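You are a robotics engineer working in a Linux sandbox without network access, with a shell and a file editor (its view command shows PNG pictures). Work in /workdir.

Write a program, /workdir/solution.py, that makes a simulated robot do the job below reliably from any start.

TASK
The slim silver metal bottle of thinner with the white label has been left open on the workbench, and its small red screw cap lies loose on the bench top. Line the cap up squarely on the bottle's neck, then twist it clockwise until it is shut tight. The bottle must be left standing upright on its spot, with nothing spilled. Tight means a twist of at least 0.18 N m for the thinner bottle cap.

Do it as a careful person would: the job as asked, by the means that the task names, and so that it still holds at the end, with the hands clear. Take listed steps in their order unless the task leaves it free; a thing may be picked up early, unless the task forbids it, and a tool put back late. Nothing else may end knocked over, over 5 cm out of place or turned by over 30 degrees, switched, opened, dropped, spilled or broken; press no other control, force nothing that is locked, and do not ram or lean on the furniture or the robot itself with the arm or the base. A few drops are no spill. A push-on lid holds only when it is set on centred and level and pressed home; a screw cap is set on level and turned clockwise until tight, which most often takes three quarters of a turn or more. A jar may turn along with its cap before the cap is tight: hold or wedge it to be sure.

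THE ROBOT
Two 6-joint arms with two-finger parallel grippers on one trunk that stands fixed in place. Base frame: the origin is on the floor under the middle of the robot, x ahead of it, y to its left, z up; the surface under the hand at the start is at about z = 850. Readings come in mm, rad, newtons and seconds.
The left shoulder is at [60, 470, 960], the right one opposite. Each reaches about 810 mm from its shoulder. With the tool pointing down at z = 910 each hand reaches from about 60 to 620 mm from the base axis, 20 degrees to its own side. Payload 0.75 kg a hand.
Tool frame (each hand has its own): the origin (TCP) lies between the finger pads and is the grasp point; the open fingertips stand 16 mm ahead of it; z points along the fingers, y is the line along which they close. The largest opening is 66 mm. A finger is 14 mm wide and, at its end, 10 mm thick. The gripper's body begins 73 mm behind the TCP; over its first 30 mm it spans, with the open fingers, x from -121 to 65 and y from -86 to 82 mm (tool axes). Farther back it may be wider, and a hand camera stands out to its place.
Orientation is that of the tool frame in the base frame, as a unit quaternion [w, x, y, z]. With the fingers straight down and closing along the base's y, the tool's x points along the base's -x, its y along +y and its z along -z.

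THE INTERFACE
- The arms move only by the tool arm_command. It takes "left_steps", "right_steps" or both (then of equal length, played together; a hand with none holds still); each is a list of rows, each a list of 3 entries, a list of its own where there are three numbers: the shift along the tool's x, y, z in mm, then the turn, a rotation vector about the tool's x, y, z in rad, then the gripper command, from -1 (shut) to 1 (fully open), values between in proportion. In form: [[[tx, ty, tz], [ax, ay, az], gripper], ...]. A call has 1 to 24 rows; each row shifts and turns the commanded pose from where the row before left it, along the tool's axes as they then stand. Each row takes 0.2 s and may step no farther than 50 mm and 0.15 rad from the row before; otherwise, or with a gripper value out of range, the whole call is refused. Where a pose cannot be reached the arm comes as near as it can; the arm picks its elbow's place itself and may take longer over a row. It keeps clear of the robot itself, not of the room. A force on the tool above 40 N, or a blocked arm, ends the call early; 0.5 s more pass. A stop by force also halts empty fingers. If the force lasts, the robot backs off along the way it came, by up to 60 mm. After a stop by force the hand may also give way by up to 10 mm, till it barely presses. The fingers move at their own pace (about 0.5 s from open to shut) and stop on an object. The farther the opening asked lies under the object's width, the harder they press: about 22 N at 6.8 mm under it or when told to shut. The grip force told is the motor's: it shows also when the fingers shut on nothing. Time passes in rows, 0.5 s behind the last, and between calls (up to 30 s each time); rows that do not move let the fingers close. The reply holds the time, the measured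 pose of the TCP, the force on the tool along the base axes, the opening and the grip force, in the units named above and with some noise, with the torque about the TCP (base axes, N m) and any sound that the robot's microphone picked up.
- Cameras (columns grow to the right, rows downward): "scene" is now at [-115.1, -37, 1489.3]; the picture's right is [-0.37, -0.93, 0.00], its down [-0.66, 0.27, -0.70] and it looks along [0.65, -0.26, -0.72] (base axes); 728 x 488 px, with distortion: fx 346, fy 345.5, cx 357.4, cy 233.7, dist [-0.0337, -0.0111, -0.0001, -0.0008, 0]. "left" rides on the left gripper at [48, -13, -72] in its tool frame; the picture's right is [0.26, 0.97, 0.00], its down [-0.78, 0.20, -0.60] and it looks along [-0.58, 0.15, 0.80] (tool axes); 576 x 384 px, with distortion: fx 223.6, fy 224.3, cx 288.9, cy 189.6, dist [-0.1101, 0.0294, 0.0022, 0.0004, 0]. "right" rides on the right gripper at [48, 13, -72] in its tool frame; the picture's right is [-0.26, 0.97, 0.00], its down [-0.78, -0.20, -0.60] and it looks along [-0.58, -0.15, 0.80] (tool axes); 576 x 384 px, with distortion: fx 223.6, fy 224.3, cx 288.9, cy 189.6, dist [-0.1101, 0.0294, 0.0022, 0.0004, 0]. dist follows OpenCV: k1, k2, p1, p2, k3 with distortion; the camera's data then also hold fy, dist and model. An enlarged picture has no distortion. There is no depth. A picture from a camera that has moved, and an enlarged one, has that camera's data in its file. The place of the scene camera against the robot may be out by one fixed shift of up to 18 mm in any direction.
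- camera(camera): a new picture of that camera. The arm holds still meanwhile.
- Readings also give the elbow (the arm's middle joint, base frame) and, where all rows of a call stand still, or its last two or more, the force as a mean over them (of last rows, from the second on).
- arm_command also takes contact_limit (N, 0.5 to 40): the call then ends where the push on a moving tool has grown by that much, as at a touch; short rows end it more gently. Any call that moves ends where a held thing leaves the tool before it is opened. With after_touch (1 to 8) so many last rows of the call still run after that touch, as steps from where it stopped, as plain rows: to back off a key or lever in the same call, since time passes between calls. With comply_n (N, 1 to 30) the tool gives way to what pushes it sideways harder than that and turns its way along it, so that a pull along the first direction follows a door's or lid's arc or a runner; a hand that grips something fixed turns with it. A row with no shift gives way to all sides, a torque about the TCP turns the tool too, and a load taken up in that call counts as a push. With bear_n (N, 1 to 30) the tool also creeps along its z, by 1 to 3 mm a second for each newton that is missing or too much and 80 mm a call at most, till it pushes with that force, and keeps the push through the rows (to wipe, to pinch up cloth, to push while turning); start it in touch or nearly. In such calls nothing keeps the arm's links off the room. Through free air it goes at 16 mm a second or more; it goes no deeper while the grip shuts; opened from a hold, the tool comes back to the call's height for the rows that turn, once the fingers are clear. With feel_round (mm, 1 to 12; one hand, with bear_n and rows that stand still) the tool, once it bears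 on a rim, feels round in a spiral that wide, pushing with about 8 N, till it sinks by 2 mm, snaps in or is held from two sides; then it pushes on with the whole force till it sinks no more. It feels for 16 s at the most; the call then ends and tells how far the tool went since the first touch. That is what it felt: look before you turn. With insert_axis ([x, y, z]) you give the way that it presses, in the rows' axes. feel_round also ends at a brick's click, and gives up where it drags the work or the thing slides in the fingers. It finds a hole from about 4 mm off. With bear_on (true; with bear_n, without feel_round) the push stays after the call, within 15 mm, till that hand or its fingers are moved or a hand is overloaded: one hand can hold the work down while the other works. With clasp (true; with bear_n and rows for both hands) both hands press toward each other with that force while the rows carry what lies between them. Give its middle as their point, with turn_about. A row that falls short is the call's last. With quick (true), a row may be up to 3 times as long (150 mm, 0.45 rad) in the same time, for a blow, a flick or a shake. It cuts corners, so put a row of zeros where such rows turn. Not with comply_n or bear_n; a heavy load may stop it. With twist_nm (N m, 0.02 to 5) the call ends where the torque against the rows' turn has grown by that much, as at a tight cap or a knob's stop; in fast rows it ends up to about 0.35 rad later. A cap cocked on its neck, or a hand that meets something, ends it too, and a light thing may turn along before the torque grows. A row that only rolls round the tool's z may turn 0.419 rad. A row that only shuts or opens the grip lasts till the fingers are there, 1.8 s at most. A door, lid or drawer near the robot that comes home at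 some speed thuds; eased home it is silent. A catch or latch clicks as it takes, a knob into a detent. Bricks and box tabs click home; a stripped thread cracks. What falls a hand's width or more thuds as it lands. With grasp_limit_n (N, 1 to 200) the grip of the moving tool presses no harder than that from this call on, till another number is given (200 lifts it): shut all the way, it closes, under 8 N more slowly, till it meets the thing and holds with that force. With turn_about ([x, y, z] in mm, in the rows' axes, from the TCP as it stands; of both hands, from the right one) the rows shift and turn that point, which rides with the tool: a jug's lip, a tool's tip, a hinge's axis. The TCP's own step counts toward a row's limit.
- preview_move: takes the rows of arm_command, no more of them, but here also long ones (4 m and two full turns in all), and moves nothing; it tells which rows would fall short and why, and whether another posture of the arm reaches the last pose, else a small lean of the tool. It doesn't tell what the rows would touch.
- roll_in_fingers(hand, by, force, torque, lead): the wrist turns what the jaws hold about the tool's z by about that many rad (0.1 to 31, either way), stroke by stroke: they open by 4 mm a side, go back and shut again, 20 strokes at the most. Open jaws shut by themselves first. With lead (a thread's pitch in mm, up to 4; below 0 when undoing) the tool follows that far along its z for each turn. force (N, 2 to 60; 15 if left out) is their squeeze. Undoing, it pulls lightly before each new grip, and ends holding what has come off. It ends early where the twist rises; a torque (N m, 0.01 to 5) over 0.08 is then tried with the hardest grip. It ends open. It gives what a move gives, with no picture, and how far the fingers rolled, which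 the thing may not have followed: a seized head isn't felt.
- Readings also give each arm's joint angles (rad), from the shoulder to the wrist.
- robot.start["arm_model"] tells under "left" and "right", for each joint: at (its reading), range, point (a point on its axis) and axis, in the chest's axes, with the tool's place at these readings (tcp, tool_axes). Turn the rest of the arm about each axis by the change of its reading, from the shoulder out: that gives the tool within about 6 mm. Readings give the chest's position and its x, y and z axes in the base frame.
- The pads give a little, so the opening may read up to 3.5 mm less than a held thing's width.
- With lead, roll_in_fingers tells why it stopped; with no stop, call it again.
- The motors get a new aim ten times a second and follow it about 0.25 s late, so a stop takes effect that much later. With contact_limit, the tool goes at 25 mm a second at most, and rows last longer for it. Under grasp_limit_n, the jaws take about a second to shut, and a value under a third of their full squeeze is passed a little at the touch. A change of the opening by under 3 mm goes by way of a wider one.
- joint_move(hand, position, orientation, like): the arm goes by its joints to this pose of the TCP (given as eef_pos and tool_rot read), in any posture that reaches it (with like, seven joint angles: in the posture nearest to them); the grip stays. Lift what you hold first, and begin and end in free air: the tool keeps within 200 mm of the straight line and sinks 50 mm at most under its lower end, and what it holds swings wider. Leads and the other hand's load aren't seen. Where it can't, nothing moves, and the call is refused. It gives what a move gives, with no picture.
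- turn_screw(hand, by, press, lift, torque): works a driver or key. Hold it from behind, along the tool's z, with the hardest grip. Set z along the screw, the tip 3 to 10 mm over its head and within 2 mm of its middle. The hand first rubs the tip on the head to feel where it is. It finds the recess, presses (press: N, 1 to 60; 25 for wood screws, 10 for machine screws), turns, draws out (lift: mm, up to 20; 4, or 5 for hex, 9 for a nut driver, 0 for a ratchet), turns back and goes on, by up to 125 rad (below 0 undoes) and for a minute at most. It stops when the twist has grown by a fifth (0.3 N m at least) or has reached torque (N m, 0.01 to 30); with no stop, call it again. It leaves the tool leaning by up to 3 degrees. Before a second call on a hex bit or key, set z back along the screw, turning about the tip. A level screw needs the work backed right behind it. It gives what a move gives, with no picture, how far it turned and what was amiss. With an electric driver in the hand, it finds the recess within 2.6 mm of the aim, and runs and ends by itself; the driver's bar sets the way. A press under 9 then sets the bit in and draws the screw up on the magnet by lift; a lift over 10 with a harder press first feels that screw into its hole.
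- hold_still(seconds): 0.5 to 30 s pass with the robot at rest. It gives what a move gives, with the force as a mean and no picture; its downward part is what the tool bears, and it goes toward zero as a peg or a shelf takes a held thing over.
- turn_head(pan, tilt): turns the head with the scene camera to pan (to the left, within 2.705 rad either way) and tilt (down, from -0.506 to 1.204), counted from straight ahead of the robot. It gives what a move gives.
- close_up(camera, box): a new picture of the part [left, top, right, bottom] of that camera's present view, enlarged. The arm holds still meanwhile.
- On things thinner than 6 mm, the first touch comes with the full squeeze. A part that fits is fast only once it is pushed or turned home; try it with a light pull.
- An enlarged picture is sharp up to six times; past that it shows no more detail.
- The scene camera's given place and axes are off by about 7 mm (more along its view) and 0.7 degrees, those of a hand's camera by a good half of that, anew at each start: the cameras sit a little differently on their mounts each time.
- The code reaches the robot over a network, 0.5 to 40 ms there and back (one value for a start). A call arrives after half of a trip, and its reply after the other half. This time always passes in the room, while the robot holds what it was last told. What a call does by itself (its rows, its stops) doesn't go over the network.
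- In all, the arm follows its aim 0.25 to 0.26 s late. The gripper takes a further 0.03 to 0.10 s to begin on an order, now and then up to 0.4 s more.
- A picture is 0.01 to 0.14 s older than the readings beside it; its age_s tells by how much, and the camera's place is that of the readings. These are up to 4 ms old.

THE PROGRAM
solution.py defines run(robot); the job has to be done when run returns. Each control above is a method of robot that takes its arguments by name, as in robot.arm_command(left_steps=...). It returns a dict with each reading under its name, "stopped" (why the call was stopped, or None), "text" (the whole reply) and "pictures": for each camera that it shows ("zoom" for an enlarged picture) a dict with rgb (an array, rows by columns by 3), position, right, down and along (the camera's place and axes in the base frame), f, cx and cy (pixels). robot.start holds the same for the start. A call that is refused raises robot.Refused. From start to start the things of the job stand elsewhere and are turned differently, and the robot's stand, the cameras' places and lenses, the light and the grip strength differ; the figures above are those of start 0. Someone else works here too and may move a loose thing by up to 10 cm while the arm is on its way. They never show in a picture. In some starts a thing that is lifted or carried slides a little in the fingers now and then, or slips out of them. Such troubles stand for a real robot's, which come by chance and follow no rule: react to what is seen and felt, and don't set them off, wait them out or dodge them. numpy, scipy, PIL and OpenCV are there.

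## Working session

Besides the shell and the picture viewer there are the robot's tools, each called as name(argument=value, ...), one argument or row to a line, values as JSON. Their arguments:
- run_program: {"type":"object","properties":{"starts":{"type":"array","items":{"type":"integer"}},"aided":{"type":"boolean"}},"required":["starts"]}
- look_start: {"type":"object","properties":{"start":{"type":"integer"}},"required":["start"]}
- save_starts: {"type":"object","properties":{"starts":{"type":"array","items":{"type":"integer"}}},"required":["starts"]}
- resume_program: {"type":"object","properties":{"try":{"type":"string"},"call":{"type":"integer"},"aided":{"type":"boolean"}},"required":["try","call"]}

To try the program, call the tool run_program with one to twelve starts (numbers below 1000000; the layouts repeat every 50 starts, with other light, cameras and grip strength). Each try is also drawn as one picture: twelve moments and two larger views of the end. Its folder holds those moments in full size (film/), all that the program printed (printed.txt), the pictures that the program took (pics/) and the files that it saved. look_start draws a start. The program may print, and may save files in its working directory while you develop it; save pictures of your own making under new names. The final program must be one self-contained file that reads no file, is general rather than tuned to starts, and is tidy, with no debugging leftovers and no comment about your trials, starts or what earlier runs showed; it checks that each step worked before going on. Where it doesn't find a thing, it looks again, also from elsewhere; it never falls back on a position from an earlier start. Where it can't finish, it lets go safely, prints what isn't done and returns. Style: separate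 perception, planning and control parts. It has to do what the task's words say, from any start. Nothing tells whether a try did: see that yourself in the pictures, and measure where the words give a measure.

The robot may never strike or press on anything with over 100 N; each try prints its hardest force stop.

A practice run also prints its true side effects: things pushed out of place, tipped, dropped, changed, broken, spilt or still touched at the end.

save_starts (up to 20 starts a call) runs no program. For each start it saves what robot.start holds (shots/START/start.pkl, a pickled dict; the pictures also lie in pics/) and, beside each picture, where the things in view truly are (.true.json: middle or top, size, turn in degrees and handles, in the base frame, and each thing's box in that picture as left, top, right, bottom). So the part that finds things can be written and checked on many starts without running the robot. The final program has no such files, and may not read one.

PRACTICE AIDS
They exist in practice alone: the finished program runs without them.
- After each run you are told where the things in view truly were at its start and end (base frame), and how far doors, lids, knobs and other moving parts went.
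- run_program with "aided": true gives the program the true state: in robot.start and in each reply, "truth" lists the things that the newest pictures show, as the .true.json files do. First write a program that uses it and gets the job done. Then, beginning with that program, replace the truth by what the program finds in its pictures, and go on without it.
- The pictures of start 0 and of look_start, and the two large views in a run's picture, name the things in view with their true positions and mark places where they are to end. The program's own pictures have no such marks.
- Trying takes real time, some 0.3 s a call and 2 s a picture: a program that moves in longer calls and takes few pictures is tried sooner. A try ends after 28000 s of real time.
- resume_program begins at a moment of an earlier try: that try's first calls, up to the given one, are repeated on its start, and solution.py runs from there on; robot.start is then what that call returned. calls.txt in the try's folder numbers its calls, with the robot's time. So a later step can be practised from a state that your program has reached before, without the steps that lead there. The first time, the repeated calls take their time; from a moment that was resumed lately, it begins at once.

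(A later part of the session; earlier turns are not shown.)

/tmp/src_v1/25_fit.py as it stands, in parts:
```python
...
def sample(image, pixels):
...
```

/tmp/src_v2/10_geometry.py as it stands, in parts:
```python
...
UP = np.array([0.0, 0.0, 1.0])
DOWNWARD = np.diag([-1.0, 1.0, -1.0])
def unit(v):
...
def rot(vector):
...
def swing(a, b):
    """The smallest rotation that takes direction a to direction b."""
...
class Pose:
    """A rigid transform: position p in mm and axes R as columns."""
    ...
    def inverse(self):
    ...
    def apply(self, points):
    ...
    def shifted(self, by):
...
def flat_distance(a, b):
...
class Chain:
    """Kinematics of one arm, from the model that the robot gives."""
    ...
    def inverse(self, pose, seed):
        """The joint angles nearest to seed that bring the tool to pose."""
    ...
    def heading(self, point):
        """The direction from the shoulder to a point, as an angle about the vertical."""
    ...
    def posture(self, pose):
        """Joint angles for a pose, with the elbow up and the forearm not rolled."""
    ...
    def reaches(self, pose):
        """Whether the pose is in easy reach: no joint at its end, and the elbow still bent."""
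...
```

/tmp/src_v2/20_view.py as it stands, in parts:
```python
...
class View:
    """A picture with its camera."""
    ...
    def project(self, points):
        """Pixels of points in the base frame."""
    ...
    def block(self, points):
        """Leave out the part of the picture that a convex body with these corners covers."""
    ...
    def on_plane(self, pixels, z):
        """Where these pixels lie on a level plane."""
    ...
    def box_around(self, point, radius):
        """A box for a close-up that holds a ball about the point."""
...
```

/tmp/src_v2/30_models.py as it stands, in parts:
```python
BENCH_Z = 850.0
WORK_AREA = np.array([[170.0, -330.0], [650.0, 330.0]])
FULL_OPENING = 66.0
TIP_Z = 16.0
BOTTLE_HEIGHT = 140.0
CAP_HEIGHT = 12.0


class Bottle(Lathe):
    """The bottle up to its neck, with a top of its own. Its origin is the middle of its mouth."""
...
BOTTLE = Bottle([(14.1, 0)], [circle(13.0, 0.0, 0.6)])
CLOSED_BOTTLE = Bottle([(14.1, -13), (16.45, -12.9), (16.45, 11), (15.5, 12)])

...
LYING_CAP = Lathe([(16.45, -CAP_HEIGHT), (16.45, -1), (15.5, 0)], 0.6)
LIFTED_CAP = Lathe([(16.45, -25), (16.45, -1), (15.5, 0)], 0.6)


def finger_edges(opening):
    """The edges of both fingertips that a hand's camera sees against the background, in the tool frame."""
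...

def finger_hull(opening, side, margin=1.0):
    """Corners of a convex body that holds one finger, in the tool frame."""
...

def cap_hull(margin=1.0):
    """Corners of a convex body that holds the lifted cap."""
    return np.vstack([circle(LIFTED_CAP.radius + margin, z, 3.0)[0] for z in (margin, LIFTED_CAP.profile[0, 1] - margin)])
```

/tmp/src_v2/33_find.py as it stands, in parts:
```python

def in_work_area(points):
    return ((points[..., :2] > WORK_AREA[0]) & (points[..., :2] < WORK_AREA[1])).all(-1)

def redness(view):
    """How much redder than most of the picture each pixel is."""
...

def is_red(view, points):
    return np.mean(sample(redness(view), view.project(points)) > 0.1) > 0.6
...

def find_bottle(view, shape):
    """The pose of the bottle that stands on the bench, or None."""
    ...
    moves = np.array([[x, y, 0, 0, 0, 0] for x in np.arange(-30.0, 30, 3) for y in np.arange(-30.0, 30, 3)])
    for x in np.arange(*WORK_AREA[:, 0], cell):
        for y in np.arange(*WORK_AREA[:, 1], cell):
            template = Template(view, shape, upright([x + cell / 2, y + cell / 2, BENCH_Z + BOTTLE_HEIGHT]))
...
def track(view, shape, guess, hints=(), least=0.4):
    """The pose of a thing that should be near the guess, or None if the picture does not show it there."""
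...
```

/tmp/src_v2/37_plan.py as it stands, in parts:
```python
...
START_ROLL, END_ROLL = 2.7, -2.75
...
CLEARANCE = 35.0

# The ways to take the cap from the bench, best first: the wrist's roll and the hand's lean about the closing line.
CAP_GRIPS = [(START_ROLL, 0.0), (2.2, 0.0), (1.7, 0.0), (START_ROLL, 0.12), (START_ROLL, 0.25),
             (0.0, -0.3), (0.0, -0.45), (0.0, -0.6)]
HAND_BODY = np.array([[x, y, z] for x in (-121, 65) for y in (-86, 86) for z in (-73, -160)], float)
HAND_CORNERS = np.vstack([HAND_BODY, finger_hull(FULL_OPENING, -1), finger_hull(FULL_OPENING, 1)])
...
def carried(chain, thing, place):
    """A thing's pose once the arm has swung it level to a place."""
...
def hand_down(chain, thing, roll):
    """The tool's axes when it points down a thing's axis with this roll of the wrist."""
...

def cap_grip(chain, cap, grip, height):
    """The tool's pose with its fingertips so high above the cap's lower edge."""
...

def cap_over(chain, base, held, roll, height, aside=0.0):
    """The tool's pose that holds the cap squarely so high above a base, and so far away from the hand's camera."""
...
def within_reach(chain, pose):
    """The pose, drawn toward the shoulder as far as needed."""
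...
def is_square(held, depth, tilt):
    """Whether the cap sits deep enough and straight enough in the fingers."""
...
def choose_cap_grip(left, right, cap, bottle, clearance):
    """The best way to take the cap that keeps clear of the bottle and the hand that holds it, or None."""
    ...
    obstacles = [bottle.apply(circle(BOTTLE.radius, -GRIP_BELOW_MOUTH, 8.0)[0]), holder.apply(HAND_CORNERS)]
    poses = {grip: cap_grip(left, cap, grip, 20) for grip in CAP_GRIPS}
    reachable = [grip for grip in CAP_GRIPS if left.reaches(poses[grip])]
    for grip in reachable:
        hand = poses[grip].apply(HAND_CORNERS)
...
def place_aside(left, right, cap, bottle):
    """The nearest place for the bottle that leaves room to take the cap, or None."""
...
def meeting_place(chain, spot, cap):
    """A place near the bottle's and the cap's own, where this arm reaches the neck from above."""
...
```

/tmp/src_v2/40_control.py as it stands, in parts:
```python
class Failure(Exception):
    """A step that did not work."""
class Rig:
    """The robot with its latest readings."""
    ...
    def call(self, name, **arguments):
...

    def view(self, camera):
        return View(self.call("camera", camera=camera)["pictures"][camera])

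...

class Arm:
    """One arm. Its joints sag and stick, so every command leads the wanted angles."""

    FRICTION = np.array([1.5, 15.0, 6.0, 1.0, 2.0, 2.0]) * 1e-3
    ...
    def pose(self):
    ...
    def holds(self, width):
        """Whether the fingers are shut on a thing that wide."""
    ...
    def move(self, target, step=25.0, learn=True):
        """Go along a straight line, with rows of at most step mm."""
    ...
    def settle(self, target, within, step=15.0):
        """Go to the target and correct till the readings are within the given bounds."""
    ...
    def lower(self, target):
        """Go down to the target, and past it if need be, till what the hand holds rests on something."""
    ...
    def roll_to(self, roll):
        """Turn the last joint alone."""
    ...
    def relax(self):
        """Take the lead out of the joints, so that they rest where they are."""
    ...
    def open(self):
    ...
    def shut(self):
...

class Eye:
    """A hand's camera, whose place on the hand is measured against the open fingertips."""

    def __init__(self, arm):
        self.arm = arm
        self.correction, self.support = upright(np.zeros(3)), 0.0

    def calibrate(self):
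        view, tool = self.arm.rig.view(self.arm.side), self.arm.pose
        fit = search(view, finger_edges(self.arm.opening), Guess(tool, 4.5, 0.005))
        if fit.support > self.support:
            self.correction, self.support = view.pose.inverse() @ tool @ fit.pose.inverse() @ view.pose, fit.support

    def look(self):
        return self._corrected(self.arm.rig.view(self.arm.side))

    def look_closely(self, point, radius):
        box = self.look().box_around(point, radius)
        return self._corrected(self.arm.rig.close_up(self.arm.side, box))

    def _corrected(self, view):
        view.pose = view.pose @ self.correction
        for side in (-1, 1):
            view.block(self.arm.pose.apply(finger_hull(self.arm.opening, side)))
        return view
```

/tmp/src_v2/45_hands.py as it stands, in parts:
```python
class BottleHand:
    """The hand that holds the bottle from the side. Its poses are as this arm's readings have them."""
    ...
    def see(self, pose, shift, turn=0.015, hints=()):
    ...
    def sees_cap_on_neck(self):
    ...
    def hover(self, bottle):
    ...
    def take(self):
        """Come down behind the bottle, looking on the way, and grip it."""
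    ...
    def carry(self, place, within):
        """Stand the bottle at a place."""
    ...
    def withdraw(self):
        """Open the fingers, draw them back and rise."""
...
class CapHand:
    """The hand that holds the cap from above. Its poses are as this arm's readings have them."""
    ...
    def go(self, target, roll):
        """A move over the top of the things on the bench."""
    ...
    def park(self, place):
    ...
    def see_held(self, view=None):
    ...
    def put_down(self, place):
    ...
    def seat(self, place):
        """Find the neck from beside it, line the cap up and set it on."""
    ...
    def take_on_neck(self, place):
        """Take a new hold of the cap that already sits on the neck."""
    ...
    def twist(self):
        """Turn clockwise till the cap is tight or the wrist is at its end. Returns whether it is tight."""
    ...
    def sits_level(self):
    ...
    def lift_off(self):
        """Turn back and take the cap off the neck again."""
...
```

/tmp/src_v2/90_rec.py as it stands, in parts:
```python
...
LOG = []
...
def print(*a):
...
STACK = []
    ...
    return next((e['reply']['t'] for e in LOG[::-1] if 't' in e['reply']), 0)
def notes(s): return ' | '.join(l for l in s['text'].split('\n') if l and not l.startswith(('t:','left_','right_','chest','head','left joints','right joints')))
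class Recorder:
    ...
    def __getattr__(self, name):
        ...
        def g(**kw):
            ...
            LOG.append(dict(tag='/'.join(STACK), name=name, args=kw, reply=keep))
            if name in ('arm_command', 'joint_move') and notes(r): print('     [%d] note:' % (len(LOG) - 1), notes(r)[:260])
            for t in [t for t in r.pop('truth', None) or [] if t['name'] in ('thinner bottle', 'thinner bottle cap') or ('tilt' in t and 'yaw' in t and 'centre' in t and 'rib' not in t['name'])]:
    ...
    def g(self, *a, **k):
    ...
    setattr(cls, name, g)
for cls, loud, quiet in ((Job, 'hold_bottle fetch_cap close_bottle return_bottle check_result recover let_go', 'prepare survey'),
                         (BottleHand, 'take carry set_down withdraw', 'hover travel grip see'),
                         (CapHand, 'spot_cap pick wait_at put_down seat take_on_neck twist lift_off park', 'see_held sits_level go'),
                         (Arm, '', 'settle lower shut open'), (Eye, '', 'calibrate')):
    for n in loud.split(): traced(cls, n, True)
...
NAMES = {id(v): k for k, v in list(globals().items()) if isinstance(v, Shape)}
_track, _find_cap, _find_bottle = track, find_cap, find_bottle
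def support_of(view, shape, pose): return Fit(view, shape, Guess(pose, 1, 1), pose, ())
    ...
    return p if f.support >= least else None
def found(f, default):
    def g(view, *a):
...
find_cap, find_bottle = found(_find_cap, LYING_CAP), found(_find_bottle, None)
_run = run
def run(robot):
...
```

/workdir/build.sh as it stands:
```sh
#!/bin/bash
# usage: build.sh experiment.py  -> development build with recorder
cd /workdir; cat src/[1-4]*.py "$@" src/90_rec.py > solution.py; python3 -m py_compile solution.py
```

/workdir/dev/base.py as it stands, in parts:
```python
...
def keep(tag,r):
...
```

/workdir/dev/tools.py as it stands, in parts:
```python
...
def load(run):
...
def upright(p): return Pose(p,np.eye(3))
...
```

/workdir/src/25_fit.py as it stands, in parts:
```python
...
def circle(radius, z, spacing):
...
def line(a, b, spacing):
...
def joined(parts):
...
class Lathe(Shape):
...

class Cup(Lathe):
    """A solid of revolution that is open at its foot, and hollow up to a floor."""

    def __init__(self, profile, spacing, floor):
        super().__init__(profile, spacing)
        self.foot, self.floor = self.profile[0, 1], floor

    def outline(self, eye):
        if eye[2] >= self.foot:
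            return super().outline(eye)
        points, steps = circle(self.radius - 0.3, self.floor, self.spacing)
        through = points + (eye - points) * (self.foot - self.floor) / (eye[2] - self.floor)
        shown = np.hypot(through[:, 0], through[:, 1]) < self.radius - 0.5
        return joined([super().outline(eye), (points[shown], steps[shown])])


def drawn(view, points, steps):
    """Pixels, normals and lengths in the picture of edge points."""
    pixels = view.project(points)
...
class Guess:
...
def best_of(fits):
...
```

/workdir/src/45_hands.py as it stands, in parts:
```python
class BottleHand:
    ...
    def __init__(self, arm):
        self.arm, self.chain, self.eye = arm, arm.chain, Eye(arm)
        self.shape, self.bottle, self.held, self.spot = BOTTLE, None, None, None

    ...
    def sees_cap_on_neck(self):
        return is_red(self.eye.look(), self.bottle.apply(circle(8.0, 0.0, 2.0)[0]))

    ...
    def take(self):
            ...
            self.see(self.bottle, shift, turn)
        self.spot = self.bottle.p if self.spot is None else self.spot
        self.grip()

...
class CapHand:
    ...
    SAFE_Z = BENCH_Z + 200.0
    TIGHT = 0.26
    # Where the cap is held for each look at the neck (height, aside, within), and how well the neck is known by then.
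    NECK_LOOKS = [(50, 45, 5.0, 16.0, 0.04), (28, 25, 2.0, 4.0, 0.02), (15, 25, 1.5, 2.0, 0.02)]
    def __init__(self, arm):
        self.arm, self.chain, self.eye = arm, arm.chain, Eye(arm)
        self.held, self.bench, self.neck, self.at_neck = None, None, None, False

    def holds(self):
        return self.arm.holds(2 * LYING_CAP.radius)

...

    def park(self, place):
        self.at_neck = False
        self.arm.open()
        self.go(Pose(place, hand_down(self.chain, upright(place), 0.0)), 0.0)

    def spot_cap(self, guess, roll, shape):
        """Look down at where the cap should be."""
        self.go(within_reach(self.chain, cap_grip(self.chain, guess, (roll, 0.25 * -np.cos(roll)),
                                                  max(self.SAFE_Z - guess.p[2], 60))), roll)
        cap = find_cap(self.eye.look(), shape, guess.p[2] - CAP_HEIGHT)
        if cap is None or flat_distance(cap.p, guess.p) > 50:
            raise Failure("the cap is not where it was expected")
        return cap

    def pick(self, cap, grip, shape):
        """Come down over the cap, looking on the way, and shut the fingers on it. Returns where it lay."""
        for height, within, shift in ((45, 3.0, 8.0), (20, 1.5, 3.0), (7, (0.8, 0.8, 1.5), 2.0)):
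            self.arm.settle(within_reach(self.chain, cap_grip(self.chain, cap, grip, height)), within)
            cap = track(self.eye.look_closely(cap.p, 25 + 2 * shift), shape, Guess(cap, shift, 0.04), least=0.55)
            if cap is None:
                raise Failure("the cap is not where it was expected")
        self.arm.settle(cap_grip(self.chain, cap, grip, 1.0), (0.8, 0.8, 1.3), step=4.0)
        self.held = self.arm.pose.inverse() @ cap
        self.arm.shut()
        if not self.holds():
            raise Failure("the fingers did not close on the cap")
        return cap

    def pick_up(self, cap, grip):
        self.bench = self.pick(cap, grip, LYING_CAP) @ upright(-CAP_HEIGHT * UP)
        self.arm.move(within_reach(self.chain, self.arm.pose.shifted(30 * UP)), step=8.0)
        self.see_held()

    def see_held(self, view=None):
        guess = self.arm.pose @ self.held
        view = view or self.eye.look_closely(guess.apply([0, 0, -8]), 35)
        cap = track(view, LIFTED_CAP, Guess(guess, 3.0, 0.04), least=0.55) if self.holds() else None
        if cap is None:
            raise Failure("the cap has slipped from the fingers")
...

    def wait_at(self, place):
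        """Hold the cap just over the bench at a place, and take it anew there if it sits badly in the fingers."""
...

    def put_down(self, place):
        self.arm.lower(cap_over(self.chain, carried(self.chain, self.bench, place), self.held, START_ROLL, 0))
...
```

```bash
cd /workdir; python3 - <<'E'
def sub(p,*pairs):
    s=open(p).read()
    for a,b in pairs:
        assert s.count(a)==1,(p,a,s.count(a))
        s=s.replace(a,b)
    open(p,'w').write(s)
def between(p,a,b):
    s=open(p).read(); i=s.index(a); return s[i:s.index(b,i)] if b else s[i:]

p='src/25_fit.py'
sub(p,(between(p,'class Cup(Lathe):','def drawn('),'''class Cup(Lathe):
    """A solid of revolution that is open at its foot, and hollow up to a floor given as (radius, z)."""

    def __init__(self, profile, spacing, floor):
        super().__init__(profile, spacing)
        self.rim, self.floor = circle(*self.profile[0], spacing), circle(*floor, spacing)

    def outline(self, eye):
        (radius, foot), points = self.profile[0], self.floor[0]
        if eye[2] >= foot:
            return super().outline(eye)
        through = points + (eye - points) * (foot - points[:, 2:]) / (eye[2] - points[:, 2:])
        inside = np.hypot(through[:, 0], through[:, 1]) < radius - 0.5
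        near = self.rim[0][:, :2] @ eye[:2] > radius ** 2
        return joined([super().outline(eye), [part[inside] for part in self.floor], [part[near] for part in self.rim]])


'''))

p='src/30_models.py'
sub(p,('''WORK_AREA = np.array([[170.0, -330.0], [650.0, 330.0]])
''','''BOTTLE_AREA = np.array([[170.0, -330.0], [650.0, 330.0]])
CAP_AREA = np.array([[170.0, -330.0], [800.0, 1100.0]])
'''),('CAP_HEIGHT = 12.0\n','CAP_RADIUS, CAP_HEIGHT, SKIRT_DEPTH = 16.45, 12.0, 25.0\n'),
(between(p,'CLOSED_BOTTLE =','def finger_edges'),'''CLOSED_BOTTLE = Bottle([(14.1, -13), (CAP_RADIUS, -12.9), (CAP_RADIUS, 11), (15.5, 12)])

# The cap's origin is the middle of its top. Its thin skirt does not show while it lies top up on the bench.
CAP = Cup([(CAP_RADIUS, -SKIRT_DEPTH), (CAP_RADIUS, -1), (15.5, 0)], 0.6, floor=(15.8, -11))
LYING_CAP = Lathe([(CAP_RADIUS, -CAP_HEIGHT), (CAP_RADIUS, -1), (15.5, 0)], 0.6)


def is_top_up(cap):
    return cap.R[2, 2] > 0.7


def is_on_rim(cap):
    return abs(cap.R[2, 2]) < 0.7


def cap_shape(cap):
    """How the cap looks where it rests."""
    return LYING_CAP if is_top_up(cap) and cap.p[2] < BENCH_Z + BOTTLE_HEIGHT / 2 else CAP


def footing(cap):
    """The place on which the cap rests, with z pointing up from it."""
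    axis = cap.R[:, 2]
    up = unit(UP - axis * axis[2]) if is_on_rim(cap) else axis * np.sign(axis[2])
    return Pose(cap.p - axis * CAP_HEIGHT / 2 - up * (CAP_RADIUS if is_on_rim(cap) else CAP_HEIGHT / 2), swing(UP, up))


'''),
(between(p,'def cap_hull',None),'''def cap_hull(margin=1.0):
    """Corners of a convex body that holds the cap with its skirt."""
    return np.vstack([circle(CAP_RADIUS + margin, z, 3.0)[0] for z in (margin, -SKIRT_DEPTH - margin)])
'''))

p='src/33_find.py'
sub(p,(between(p,'def in_work_area','def redness'),''),
(between(p,'def is_red','def find_bottle'),'''def red_spots(view, floor):
    """The places just over a level floor at which the picture is red over about the size of the cap."""
    _, _, stats, _ = cv2.connectedComponentsWithStats(((redness(view) > 0.12) * view.free).astype(np.uint8))
    corners, extents = stats[1:, :2], stats[1:, 2:4]
    spots = view.on_plane(corners + (extents - 1) / 2, floor + 0.75 * CAP_HEIGHT)
    sizes = extents * ((spots - view.pose.p) @ view.pose.R[:, 2:]) / (2 * CAP_RADIUS * view.focal)
    return spots[((sizes > 0.5) & (sizes < 2.2) & (spots[:, :2] > CAP_AREA[0]) & (spots[:, :2] < CAP_AREA[1])).all(1)]


def resting_caps(view, spot, floor):
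    """Guesses for a cap that shows at a spot: top up, top down, and on its rim facing any way."""
    def guess(axes, height, depth, turn):
        middle = view.on_plane(view.project(spot), floor + height)
        return Guess(Pose(middle + depth * axes[:, 2], axes), 6.0, (0.04, 0.04, turn))

    on_rim = [rot(UP * heading) @ rot([0, np.pi / 2, 0]) for heading in np.arange(12) * np.pi / 6]
    return [guess(np.eye(3), CAP_HEIGHT / 2, CAP_HEIGHT / 2, 0.04),
            guess(DOWNWARD, SKIRT_DEPTH / 2, SKIRT_DEPTH / 2, 0.04),
            *(guess(axes, CAP_RADIUS, SKIRT_DEPTH / 2, 0.2) for axes in on_rim)]


def find_cap(view, spot, floor):
    """The pose of the cap if it is what shows at a spot of a close-up, else None."""
    fit = best_of(search(view, cap_shape(guess.pose), guess) for guess in resting_caps(view, spot, floor))
    return fit.pose if fit.support > 0.58 else None


def shows_cap_on_neck(view, bottle):
    """Whether the picture is red where the near side of a cap on the bottle's neck would be."""
    side = np.vstack([circle(CAP_RADIUS, z, 2.0)[0] for z in (2, 5, 8)])
    near = unit(side[:, :2]) @ unit(bottle.inverse().apply(view.pose.p)[:2]) > 0.4
    return np.mean(sample(redness(view), view.project(bottle.apply(side[near]))) > 0.1) > 0.3


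'''),('np.arange(*WORK_AREA[:, 0]','np.arange(*BOTTLE_AREA[:, 0]'),('np.arange(*WORK_AREA[:, 1]','np.arange(*BOTTLE_AREA[:, 1]'))

p='src/37_plan.py'
sub(p,(between(p,'# The ways to take','HAND_BODY ='),'''# A grip on the cap is the wrist's roll and the hand's lean about the closing line.
PLAIN_GRIP = (START_ROLL, 0.0)
TIPPING_GRIP = (0.0, -0.87)
'''),
(between(p,'def cap_grip','def cap_over'),'''def cap_grips(chain, cap):
    """The ways to take the cap, best first. One that is not top up is taken with its top away from the camera."""
    if is_top_up(cap):
        return [PLAIN_GRIP, (2.2, 0.0), (1.7, 0.0), (START_ROLL, 0.12), (START_ROLL, 0.25),
                (0.0, -0.3), (0.0, -0.45), (0.0, -0.6)]
    if is_on_rim(cap):
        top = rot(-UP * chain.heading(cap.p)) @ cap.R[:, 2]
        roll = np.clip(np.arctan2(top[1], top[0]), -2.9, 2.9)
        return [(roll, 0.0), (roll, -0.3 * np.cos(roll))]
    return [(roll, 0.5) for roll in (START_ROLL, 2.2, 1.7, 1.0, 0.0)]


def cap_grip(chain, cap, grip, height):
    """The tool's pose with its fingertips so high above the deepest hold on the resting cap."""
    (roll, lean), base = grip, footing(cap)
    axes = hand_down(chain, base, roll) @ rot([0, lean, 0])
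    tips = base.apply(UP * (height + 7 * abs(np.sin(lean)) + 4 * is_on_rim(cap)))
    return Pose(tips - axes @ [1, 0, TIP_Z], axes)


def cap_tipped(chain, base, held):
    """The tool's pose that stands the cap on a base with its top turned as far upward as the hand can lean."""
    roll, lean = TIPPING_GRIP
    axes = hand_down(chain, base, roll) @ rot([0, lean, 0])
    edges = held.apply(np.vstack([circle(CAP_RADIUS, z, 2.0)[0] for z in (0, -CAP_HEIGHT)])) @ axes.T
    return Pose(base.p - edges[np.argmin(edges @ base.R[:, 2])], axes)


'''),
('''    poses = {grip: cap_grip(left, cap, grip, 20) for grip in CAP_GRIPS}
    reachable = [grip for grip in CAP_GRIPS if left.reaches(poses[grip])]
''','''    poses = {grip: cap_grip(left, cap, grip, 20) for grip in cap_grips(left, cap)}
    reachable = [grip for grip, pose in poses.items() if left.reaches(pose)]
'''))

p='src/40_control.py'
sub(p,(between(p,'''
    def view(self, camera):''','''

class Arm'''),''),
(between(p,'class Eye:',None),'''class Eye:
    """A camera of the robot."""

    def __init__(self, rig, name):
        self.rig, self.name = rig, name

    def picture(self):
        return View(self.rig.call("camera", camera=self.name)["pictures"][self.name])

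    def corrected(self, view):
        return view

    def look(self):
        return self.corrected(self.picture())

    def look_closely(self, point, radius, whole=None):
        box = (whole or self.look()).box_around(point, radius)
        return self.corrected(View(self.rig.call("close_up", camera=self.name, box=box)["pictures"]["zoom"]))

    def look_for_cap(self, near, floor=BENCH_Z, within=np.inf):
        """Look closely at each red spot, the nearest first. Returns the cap's pose, or None."""
        whole = self.look()
        for spot in sorted(red_spots(whole, floor), key=lambda spot: flat_distance(spot, near)):
            if flat_distance(spot, near) < within:
                cap = find_cap(self.look_closely(spot, 40, whole), spot, floor)
                if cap is not None:
                    return cap
        return None


class Head(Eye):
    """The scene camera, whose place is shifted to agree with what a hand finds."""

    def __init__(self, rig):
        super().__init__(rig, "scene")
        self.shift = np.zeros(3)

    def turn(self, pan, tilt):
        self.rig.call("turn_head", pan=pan, tilt=tilt)

    def corrected(self, view):
        view.pose = view.pose.shifted(self.shift)
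        return view


class HandEye(Eye):
    """A hand's camera, whose place on the hand is measured against the open fingertips."""

    def __init__(self, arm):
        super().__init__(arm.rig, arm.side)
        self.arm, self.correction, self.support = arm, upright(np.zeros(3)), 0.0

    def calibrate(self):
        view, tool = self.picture(), self.arm.pose
        fit = search(view, finger_edges(self.arm.opening), Guess(tool, 4.5, 0.005))
        if fit.support > self.support:
            self.correction, self.support = view.pose.inverse() @ tool @ fit.pose.inverse() @ view.pose, fit.support

    def corrected(self, view):
        view.pose = view.pose @ self.correction
        for side in (-1, 1):
            view.block(self.arm.pose.apply(finger_hull(self.arm.opening, side)))
        return view
'''))

p='src/45_hands.py'
s=open(p).read().replace('Eye(arm)','HandEye(arm)').replace('LIFTED_CAP','CAP').replace('2 * LYING_CAP.radius','2 * CAP_RADIUS'); open(p,'w').write(s)
sub(p,('return is_red(self.eye.look(), self.bottle.apply(circle(8.0, 0.0, 2.0)[0]))','return shows_cap_on_neck(self.eye.look(), self.bottle)'),
('''        self.spot = self.bottle.p if self.spot is None else self.spot
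''',''),
('self.shape, self.bottle, self.held, self.spot = BOTTLE, None, None, None','self.shape, self.bottle, self.held = BOTTLE, None, None'),
('''    TIGHT = 0.26
''','''    LIFT = 40.0
    TIGHT = 0.26
'''),
(between(p,'    def park(self, place):','    def see_held'),'''    def park(self, place):
        if self.holds():
            self.arm.relax()
        self.at_neck = False
        self.arm.open()
        self.go(Pose(place, hand_down(self.chain, upright(place), 0.0)), 0.0)

    def spot_cap(self, guess, roll):
        """Look down at where the cap should be."""
        over = cap_grip(self.chain, guess, (roll, -0.25 * np.cos(roll)), max(self.SAFE_Z - guess.p[2], 60))
        self.go(within_reach(self.chain, over), roll)
        cap = self.eye.look_for_cap(guess.p, footing(guess).p[2], within=70)
        if cap is None:
            raise Failure("the cap is not where it was expected")
        return cap

    def pick(self, cap, grip):
        """Come down over the cap, looking on the way, and shut the fingers on it. Returns where it lay."""
        for height, within, shift in ((45, 3.0, 8.0), (20, 1.5, 3.0), (7, (0.8, 0.8, 1.5), 2.0)):
            self.arm.settle(within_reach(self.chain, cap_grip(self.chain, cap, grip, height)), within)
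            view = self.eye.look_closely(cap.apply([0, 0, -CAP_HEIGHT / 2]), 27 + 2 * shift)
            cap = track(view, cap_shape(cap), Guess(cap, shift, 0.04), least=0.55)
            if cap is None:
                raise Failure("the cap is not where it was expected")
        self.arm.settle(cap_grip(self.chain, cap, grip, 1.0), (0.8, 0.8, 1.3), step=4.0)
        self.held = self.arm.pose.inverse() @ cap
        self.arm.shut()
        if not self.holds():
            raise Failure("the fingers did not close on the cap")
        return cap

    def pick_up(self, cap, grip):
        cap = self.pick(cap, grip)
        self.bench, self.top_up = footing(cap), is_top_up(cap)
        self.arm.move(within_reach(self.chain, self.arm.pose.shifted(self.LIFT * UP)), step=8.0)
        self.see_held()

'''),
('self.held, self.bench, self.neck, self.at_neck = None, None, None, False','self.held, self.bench, self.neck = None, None, None\n        self.top_up, self.at_neck = True, False'),
(between(p,'    def wait_at(self, place):','    def put_down'),'''    def bring(self, place, roll):
        """Carry the cap low over the bench to a place, and roll the wrist there."""
        bench = carried(self.chain, self.bench, place)
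        target = Pose(bench.apply(UP * (self.LIFT + TIP_Z)), hand_down(self.chain, bench, self.arm.roll))
        if self.arm.pose.p[2] > target.p[2] + 50:
            self.go(target.shifted(UP * (self.SAFE_Z - target.p[2])), self.arm.roll)
        self.arm.settle(target, 5.0, step=20.0)
        if abs(self.arm.roll - roll) > 0.2:
            self.arm.roll_to(roll)
        self.see_held()

    def tip_over(self, place):
        """Let the cap go at a slant, so that it tips from top down onto its rim, or from its rim to top up."""
        self.bring(place, TIPPING_GRIP[0])
        target = cap_tipped(self.chain, carried(self.chain, self.bench, place), self.held)
        self.arm.settle(target.shifted(25 * UP), 4.0)
        self.arm.lower(target)
        self.arm.open()

    def wait_at(self, place):
        """Hold the cap just over the bench at a place, and take it anew there if it sits badly in the fingers."""
        for depth, tilt in ((9.0, 0.08), (10.0, 0.1), (12.0, 0.14)):
            self.bring(place, START_ROLL)
            if is_square(self.held, depth, tilt):
                return
            self.put_down(place)
            self.pick_up(self.arm.pose @ self.held, PLAIN_GRIP)
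        raise Failure("the cap does not sit squarely in the fingers")

'''),
('''        cap = self.pick(self.spot_cap(guess, START_ROLL, CAP), CAP_GRIPS[0], CAP)
        self.neck = cap @ upright(-(CAP_HEIGHT + 1) * UP)
''','''        cap = self.spot_cap(guess, START_ROLL)
        if not is_top_up(cap):
            raise Failure("the cap does not lie top up on the neck")
        self.neck = self.pick(cap, PLAIN_GRIP) @ upright(-(CAP_HEIGHT + 1) * UP)
'''))
E
cat > src/50_job.py <<'E'


class Job:
    """The steps of the job. Each one starts from what it finds, so it can be tried again."""

    LEFT_PARK = np.array([260.0, 330.0, 1120.0])
    RIGHT_PARK = np.array([260.0, -370.0, 1120.0])
    HEAD_ANGLES = [(0.0, 0.85), (-0.25, 0.95), (0.25, 0.75), (0.55, 0.8)]
    LOOKOUTS = np.array([[290.0, 230.0, 1100.0], [200.0, 130.0, 1120.0], [430.0, 250.0, 1100.0],
                         [380.0, 560.0, 1120.0], [300.0, 760.0, 1120.0]])
    BENCH_MIDDLE = np.array([400.0, -20.0, BENCH_Z + 40])
    TIPPING_PLACE = np.array([420.0, 360.0, BENCH_Z])

    def __init__(self, robot):
        self.rig = Rig(robot)
        self.head, self.holder, self.capper = Head(self.rig), BottleHand(self.rig.right), CapHand(self.rig.left)
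        self.spot, self.meeting, self.waiting = None, None, None
        self.strokes, self.tight = 0, False

    def do(self):
        for step in (self.prepare, self.close_bottle, self.return_bottle, self.check_result):
            self.persist(step)

    def persist(self, step):
        """Try a step till it works. If it fails twice for the same reason, put everything down and begin anew."""
        reasons = []
        while True:
            try:
                if reasons[-2:] == reasons[-1:] * 2 != []:
                    self.let_go()
                elif reasons:
                    self.recover()
                return step()
            except Failure as failure:
                reasons.append(str(failure))
                if len(reasons) >= 12 or reasons[-4:] == reasons[-1:] * 4:
                    raise
                print(f"Trying again: {failure}.")

    def prepare(self):
        self.rig.left.move(Pose(self.LEFT_PARK, DOWNWARD))
        self.rig.right.move(Pose(self.RIGHT_PARK, DOWNWARD))
        for eye in (self.holder.eye, self.capper.eye):
            for roll in (eye.arm.roll, 1.6, -0.5):
                if eye.support < 0.85:
                    eye.arm.roll_to(roll)
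                    eye.calibrate()

    def lookouts(self):
        """Cameras with ever new views of the bench: the head, then also the left hand if it is free."""
        for pan, tilt in self.HEAD_ANGLES:
            self.head.turn(pan, tilt)
            yield self.head
        for place in () if self.capper.holds() else self.LOOKOUTS:
            self.capper.park(place)
            yield from (self.capper.eye, self.head)

    def survey_bottle(self):
        for eye in self.lookouts():
            whole = eye.look()
            bottle = (find_bottle(eye.look_closely(self.BENCH_MIDDLE, 230, whole), self.holder.shape)
                      or find_bottle(whole, self.holder.shape))
            if bottle is not None:
                return bottle
        raise Failure("the bottle is nowhere to be seen")

    def survey_cap(self):
        for eye in self.lookouts():
            cap = eye.look_for_cap(self.waiting if self.waiting is not None else self.BENCH_MIDDLE)
            if cap is not None:
                return levelled(cap)
        raise Failure("the cap is nowhere to be seen")

    def hold_bottle(self):
        if self.holder.holds():
            return
        bottle = self.survey_bottle()
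        self.holder.hover(bottle)
        if flat_distance(self.survey_bottle().p, bottle.p) > 15:
            raise Failure("the bottle has been moved")
        self.holder.take()
        if self.spot is None:
            self.spot = self.holder.bottle.p
            self.head.shift = (self.spot - bottle.p) * [1, 1, 0]

    def fetch_cap(self):
        left, right = self.capper.chain, self.holder.chain
        cap = self.survey_cap()
        if self.meeting is None:
            self.meeting = meeting_place(left, self.spot, cap.p)
            self.waiting = self.meeting + [0, 190, 0]
        if not choose_cap_grip(left, right, cap, self.holder.bottle, CLEARANCE):
            aside = place_aside(left, right, cap, self.holder.bottle)
            if aside is None:
                raise Failure("the cap is out of reach")
            self.holder.carry(aside, 15.0)
            self.holder.grip()
        grip = choose_cap_grip(left, right, cap, self.holder.bottle, CLEARANCE) or PLAIN_GRIP
        cap = self.capper.spot_cap(cap, grip[0])
        grip = choose_cap_grip(left, right, cap, self.holder.bottle, CLEARANCE - 25)
        if not grip:
            raise Failure("there is no room to take the cap")
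        self.capper.arm.roll_to(grip[0])
        self.capper.pick_up(cap, grip)

    def hold_cap(self):
        """Get the cap into the left hand with its top up."""
        for _ in range(6):
            if not self.capper.holds():
                self.fetch_cap()
            if self.capper.top_up:
                return
            self.capper.tip_over(self.TIPPING_PLACE)
            self.capper.park(self.LEFT_PARK)
        raise Failure("the cap does not come to lie top up")

    def set_cap_on(self):
        self.hold_cap()
        self.capper.wait_at(self.waiting)
        self.holder.carry(self.meeting, 15.0)
        self.holder.grip()
        self.capper.wait_at(self.waiting)
        self.capper.seat(self.holder.bottle.p)
        self.strokes = 0

    def close_bottle(self):
        self.hold_bottle()
        if self.meeting is not None and self.holder.sees_cap_on_neck():
            self.holder.carry(self.meeting, 15.0)
            self.holder.grip()
            self.capper.take_on_neck(self.holder.bottle.p)
        else:
            self.set_cap_on()
        tight = self.capper.twist()
        self.strokes += 1
        if not self.capper.sits_level() or (not tight and self.strokes >= 2):
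            self.capper.lift_off()
            raise Failure("the cap did not take the thread")
        if not tight:
            raise Failure("the cap is not tight yet")
        self.tight, self.holder.shape = True, CLOSED_BOTTLE

    def return_bottle(self):
        self.capper.park(self.LEFT_PARK)
        self.hold_bottle()
        self.holder.see(self.holder.arm.pose @ self.holder.held, 3.0)
        self.holder.carry(self.spot, 6.0)
        self.holder.withdraw()

    def check_result(self):
        if flat_distance(self.survey_bottle().p, self.spot) > 20:
            self.return_bottle()
            raise Failure("the bottle was not on its spot")

    def recover(self):
        """Bring the hands to where a step can start anew."""
        if self.capper.at_neck or not self.capper.holds():
            self.capper.park(self.LEFT_PARK)
        if not self.holder.holds():
            self.holder.withdraw()

    def let_go(self):
        """Put down whatever is held and draw the hands clear, as far as that can be done."""
        def put_cap_down():
            if self.capper.holds() and not self.capper.top_up:
                self.capper.tip_over(self.TIPPING_PLACE)
            elif self.capper.holds() and not self.capper.at_neck:
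                self.capper.bring(self.waiting, START_ROLL)
                self.capper.put_down(self.waiting)

        def put_bottle_back():
            if self.holder.holds() and self.spot is not None:
                self.holder.carry(self.spot, 6.0)

        for action in (put_cap_down, lambda: self.capper.park(self.LEFT_PARK), put_bottle_back, self.holder.withdraw):
            try:
                action()
            except Failure as failure:
                print(f"While letting go: {failure}.")


def run(robot):
    job = Job(robot)
    try:
        job.do()
        print("Done: the cap is tight and the bottle stands on its spot.")
    except Failure as failure:
        job.let_go()
        print(f"Not done: {'the bottle is not back on its spot' if job.tight else 'the cap is not tight'} ({failure}).")
E
python3 - <<'E'
p='/workdir/src/30_models.py'; s=open(p).read()
s=s.replace('''def finger_edges(''','''def levelled(cap):
    """The cap's pose as it must be on the level bench."""
    base = footing(cap)
    return upright([*base.p[:2], BENCH_Z]) @ base.inverse() @ cap


def finger_edges(''',1); open(p,'w').write(s)
E
cat > /tmp/a.py <<'E'
exec(open('dev/tools.py').read())
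L=load('023_start17'); ch=Chain(L[0]['reply'],'left')
held=Pose([1,0,5],rot([0,-np.pi/2,0]))
for pl in ([420,360],[400,360],[380,360],[450,360]):
    b=upright([*pl,845]); T=cap_tipped(ch,b,held); print(pl,T.p,ch.reaches(T),ch.reaches(T.shifted(40*UP)),ch.posture(T), (T@held).R[:,2], T.apply(HAND_BODY)[:,2].min()-845)
for pl in ([300,250],[280,400],[300,500],[366,284],[470,720],[560,300],[600,100],[400,900]):
    for name,c in (('down',Pose([*pl,850],DOWNWARD)),('rim',Pose([*pl,866.5],rot([0,np.pi/2,0]))),('rim2',Pose([*pl,866.5],rot([np.pi/2,0,0])))):
        print(pl,name,[(round(float(g[0]),1),int(ch.reaches(cap_grip(ch,c,g,20)))) for g in cap_grips(ch,c)],end=' | ')
    print()
E
python3 /tmp/a.py
```

```text
[420, 360] [412.34 362.34 868.77] True True [ 0.3   0.03  2.6  -0.   -0.35 -0.  ] [ 0.62 -0.19  0.76] 21.158762661491892
[400, 360] [392.38 362.47 868.77] True True [ 0.31 -0.02  2.66 -0.   -0.37 -0.  ] [ 0.61 -0.2   0.76] 21.158762661491892
[380, 360] [372.42 362.6  868.77] True True [ 0.33 -0.07  2.73 -0.   -0.39 -0.  ] [ 0.61 -0.21  0.76] 21.158762661491892
[450, 360] [442.29 362.17 868.77] True True [ 0.27  0.09  2.5  -0.   -0.32 -0.  ] [ 0.62 -0.18  0.76] 21.158762661491892
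[300, 250] down [(2.7, 1), (2.2, 1), (1.7, 1), (1.0, 1), (0.0, 1)] | [300, 250] rim [(0.7, 1), (0.7, 1)] | [300, 250] rim2 [(-0.8, 1), (-0.8, 1)] | 
[280, 400] down [(2.7, 1), (2.2, 1), (1.7, 1), (1.0, 1), (0.0, 1)] | [280, 400] rim [(0.3, 1), (0.3, 1)] | [280, 400] rim2 [(-1.3, 1), (-1.3, 1)] | 
[300, 500] down [(2.7, 1), (2.2, 1), (1.7, 1), (1.0, 1), (0.0, 1)] | [300, 500] rim [(-0.1, 1), (-0.1, 1)] | [300, 500] rim2 [(-1.7, 1), (-1.7, 1)] | 
[366, 284] down [(2.7, 1), (2.2, 1), (1.7, 1), (1.0, 1), (0.0, 1)] | [366, 284] rim [(0.5, 1), (0.5, 1)] | [366, 284] rim2 [(-1.0, 1), (-1.0, 1)] | 
[470, 720] down [(2.7, 1), (2.2, 1), (1.7, 1), (1.0, 1), (0.0, 1)] | [470, 720] rim [(-0.5, 1), (-0.5, 1)] | [470, 720] rim2 [(-2.1, 1), (-2.1, 1)] | 
[560, 300] down [(2.7, 1), (2.2, 1), (1.7, 1), (1.0, 1), (0.0, 0)] | [560, 300] rim [(0.3, 1), (0.3, 1)] | [560, 300] rim2 [(-1.2, 1), (-1.2, 1)] | 
[600, 100] down [(2.7, 1), (2.2, 0), (1.7, 0), (1.0, 0), (0.0, 0)] | [600, 100] rim [(0.6, 0), (0.6, 0)] | [600, 100] rim2 [(-1.0, 0), (-1.0, 0)] | 
[400, 900] down [(2.7, 1), (2.2, 1), (1.7, 1), (1.0, 0), (0.0, 0)] | [400, 900] rim [(-0.9, 1), (-0.9, 1)] | [400, 900] rim2 [(-2.5, 1), (-2.5, 1)] | 
```

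```bash
cd /workdir; python3 - <<'E'
def sub(p,*pairs):
    s=open(p).read()
    for a,b in pairs:
        assert s.count(a)==1,(p,a,s.count(a))
        s=s.replace(a,b)
    open(p,'w').write(s)
def between(p,a,b):
    s=open(p).read(); i=s.index(a); return s[i:s.index(b,i)] if b else s[i:]
p='src/50_job.py'
sub(p,(between(p,'        reasons = []','    def prepare'),'''        reason, repeats = None, 0
        for tries_left in reversed(range(12)):
            try:
                if repeats:
                    self.recover() if repeats == 1 else self.let_go()
                return step()
            except Failure as failure:
                reason, repeats = str(failure), repeats + 1 if str(failure) == reason else 1
                if not tries_left or repeats == 4:
                    raise
                print(f"Trying again: {failure}.")

'''))
p='src/90_rec.py'
sub(p,("'hold_bottle fetch_cap close_bottle return_bottle check_result recover let_go', 'prepare survey'","'hold_bottle fetch_cap close_bottle return_bottle check_result recover let_go', 'prepare survey_cap survey_bottle'"),
("'spot_cap pick wait_at","'spot_cap pick bring tip_over wait_at"),("(Eye, '', 'calibrate')","(HandEye, '', 'calibrate')"),
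("if name in ('arm_command', 'joint_move') and notes(r):","if name in ('arm_command', 'joint_move') and notes(r):"),
("l.startswith(('t:',","l.startswith(('stops so far','t:',"),
(between(p,'def found(f, default):','_run = run'),'''def keep(view, shape, f):
    LOG[-1].setdefault('fits', []).append(dict(shape=NAMES[id(shape)], cam=(view.pose.p, view.pose.R), free=cv2.imencode('.png', view.free.astype(np.uint8))[1], pose=(f.pose.p, f.pose.R), support=f.support))
def find_bottle(view, shape):
    p = _find_bottle(view, shape)
    print('     [%d] find %s' % (len(LOG) - 1, NAMES[id(shape)]), p and '%s sup %.2f' % (p.p, support_of(view, shape, p).support))
    if p: keep(view, shape, support_of(view, shape, p))
    return p
_best_of, SEEN = best_of, []
def best_of(fits):
    fits = list(fits); SEEN[:] = fits
    return _best_of(fits)
def find_cap(view, spot, floor):
    p = _find_cap(view, spot, floor); F = list(SEEN); f = _best_of(F)
    rim = _best_of(F[2:]); other = _best_of([g for g in F[2:] if g.pose.R[:, 2] @ rim.pose.R[:, 2] < 0])
    print('     [%d] find cap at %s: %s p %s axis %s | up, down, rim, other rim:' % (len(LOG) - 1, spot, p is not None, f.pose.p, f.pose.R[:, 2].round(2).tolist()), ' '.join('%.2f/%.0f' % (g.support, g.merit) for g in (F[0], F[1], rim, other)))
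    keep(view, f.shape, f)
    return p
'''))
E
grep -h "stops so far" runs/021_start16/trace.txt | head -2
cat > dev/inject.py <<'E'


import zlib
_play, DROP = Arm.play, dict(n=0, k=None)
def play(self, poses):
    _play(self, poses)
    if DROP['k'] is None: DROP['k'] = 1 + zlib.crc32(str(self.rig.robot.start['left_eef_pos']).encode()) % 9
    if self.side == 'left' and 'seat' in STACK:
        DROP['n'] += 1
        if DROP['n'] == DROP['k']:
            self.grip = 0.4; _play(self, [self.aim] * 2); self.grip = -1.0; _play(self, [self.aim] * 3)
            raise Failure('INJECTED DROP %d' % DROP['k'])
Arm.play = play
E
./build.sh src/50_job.py dev/inject.py
```

```text
     [100] note: stops so far: 1, the hardest at 40 N | stopped in row 2 (right hand): the force on the tool passed its limit at 40 N (the readings are from after the stop); the commanded pose is now the measured one
     [101] note: stops so far: 1, the hardest at 40 N
```

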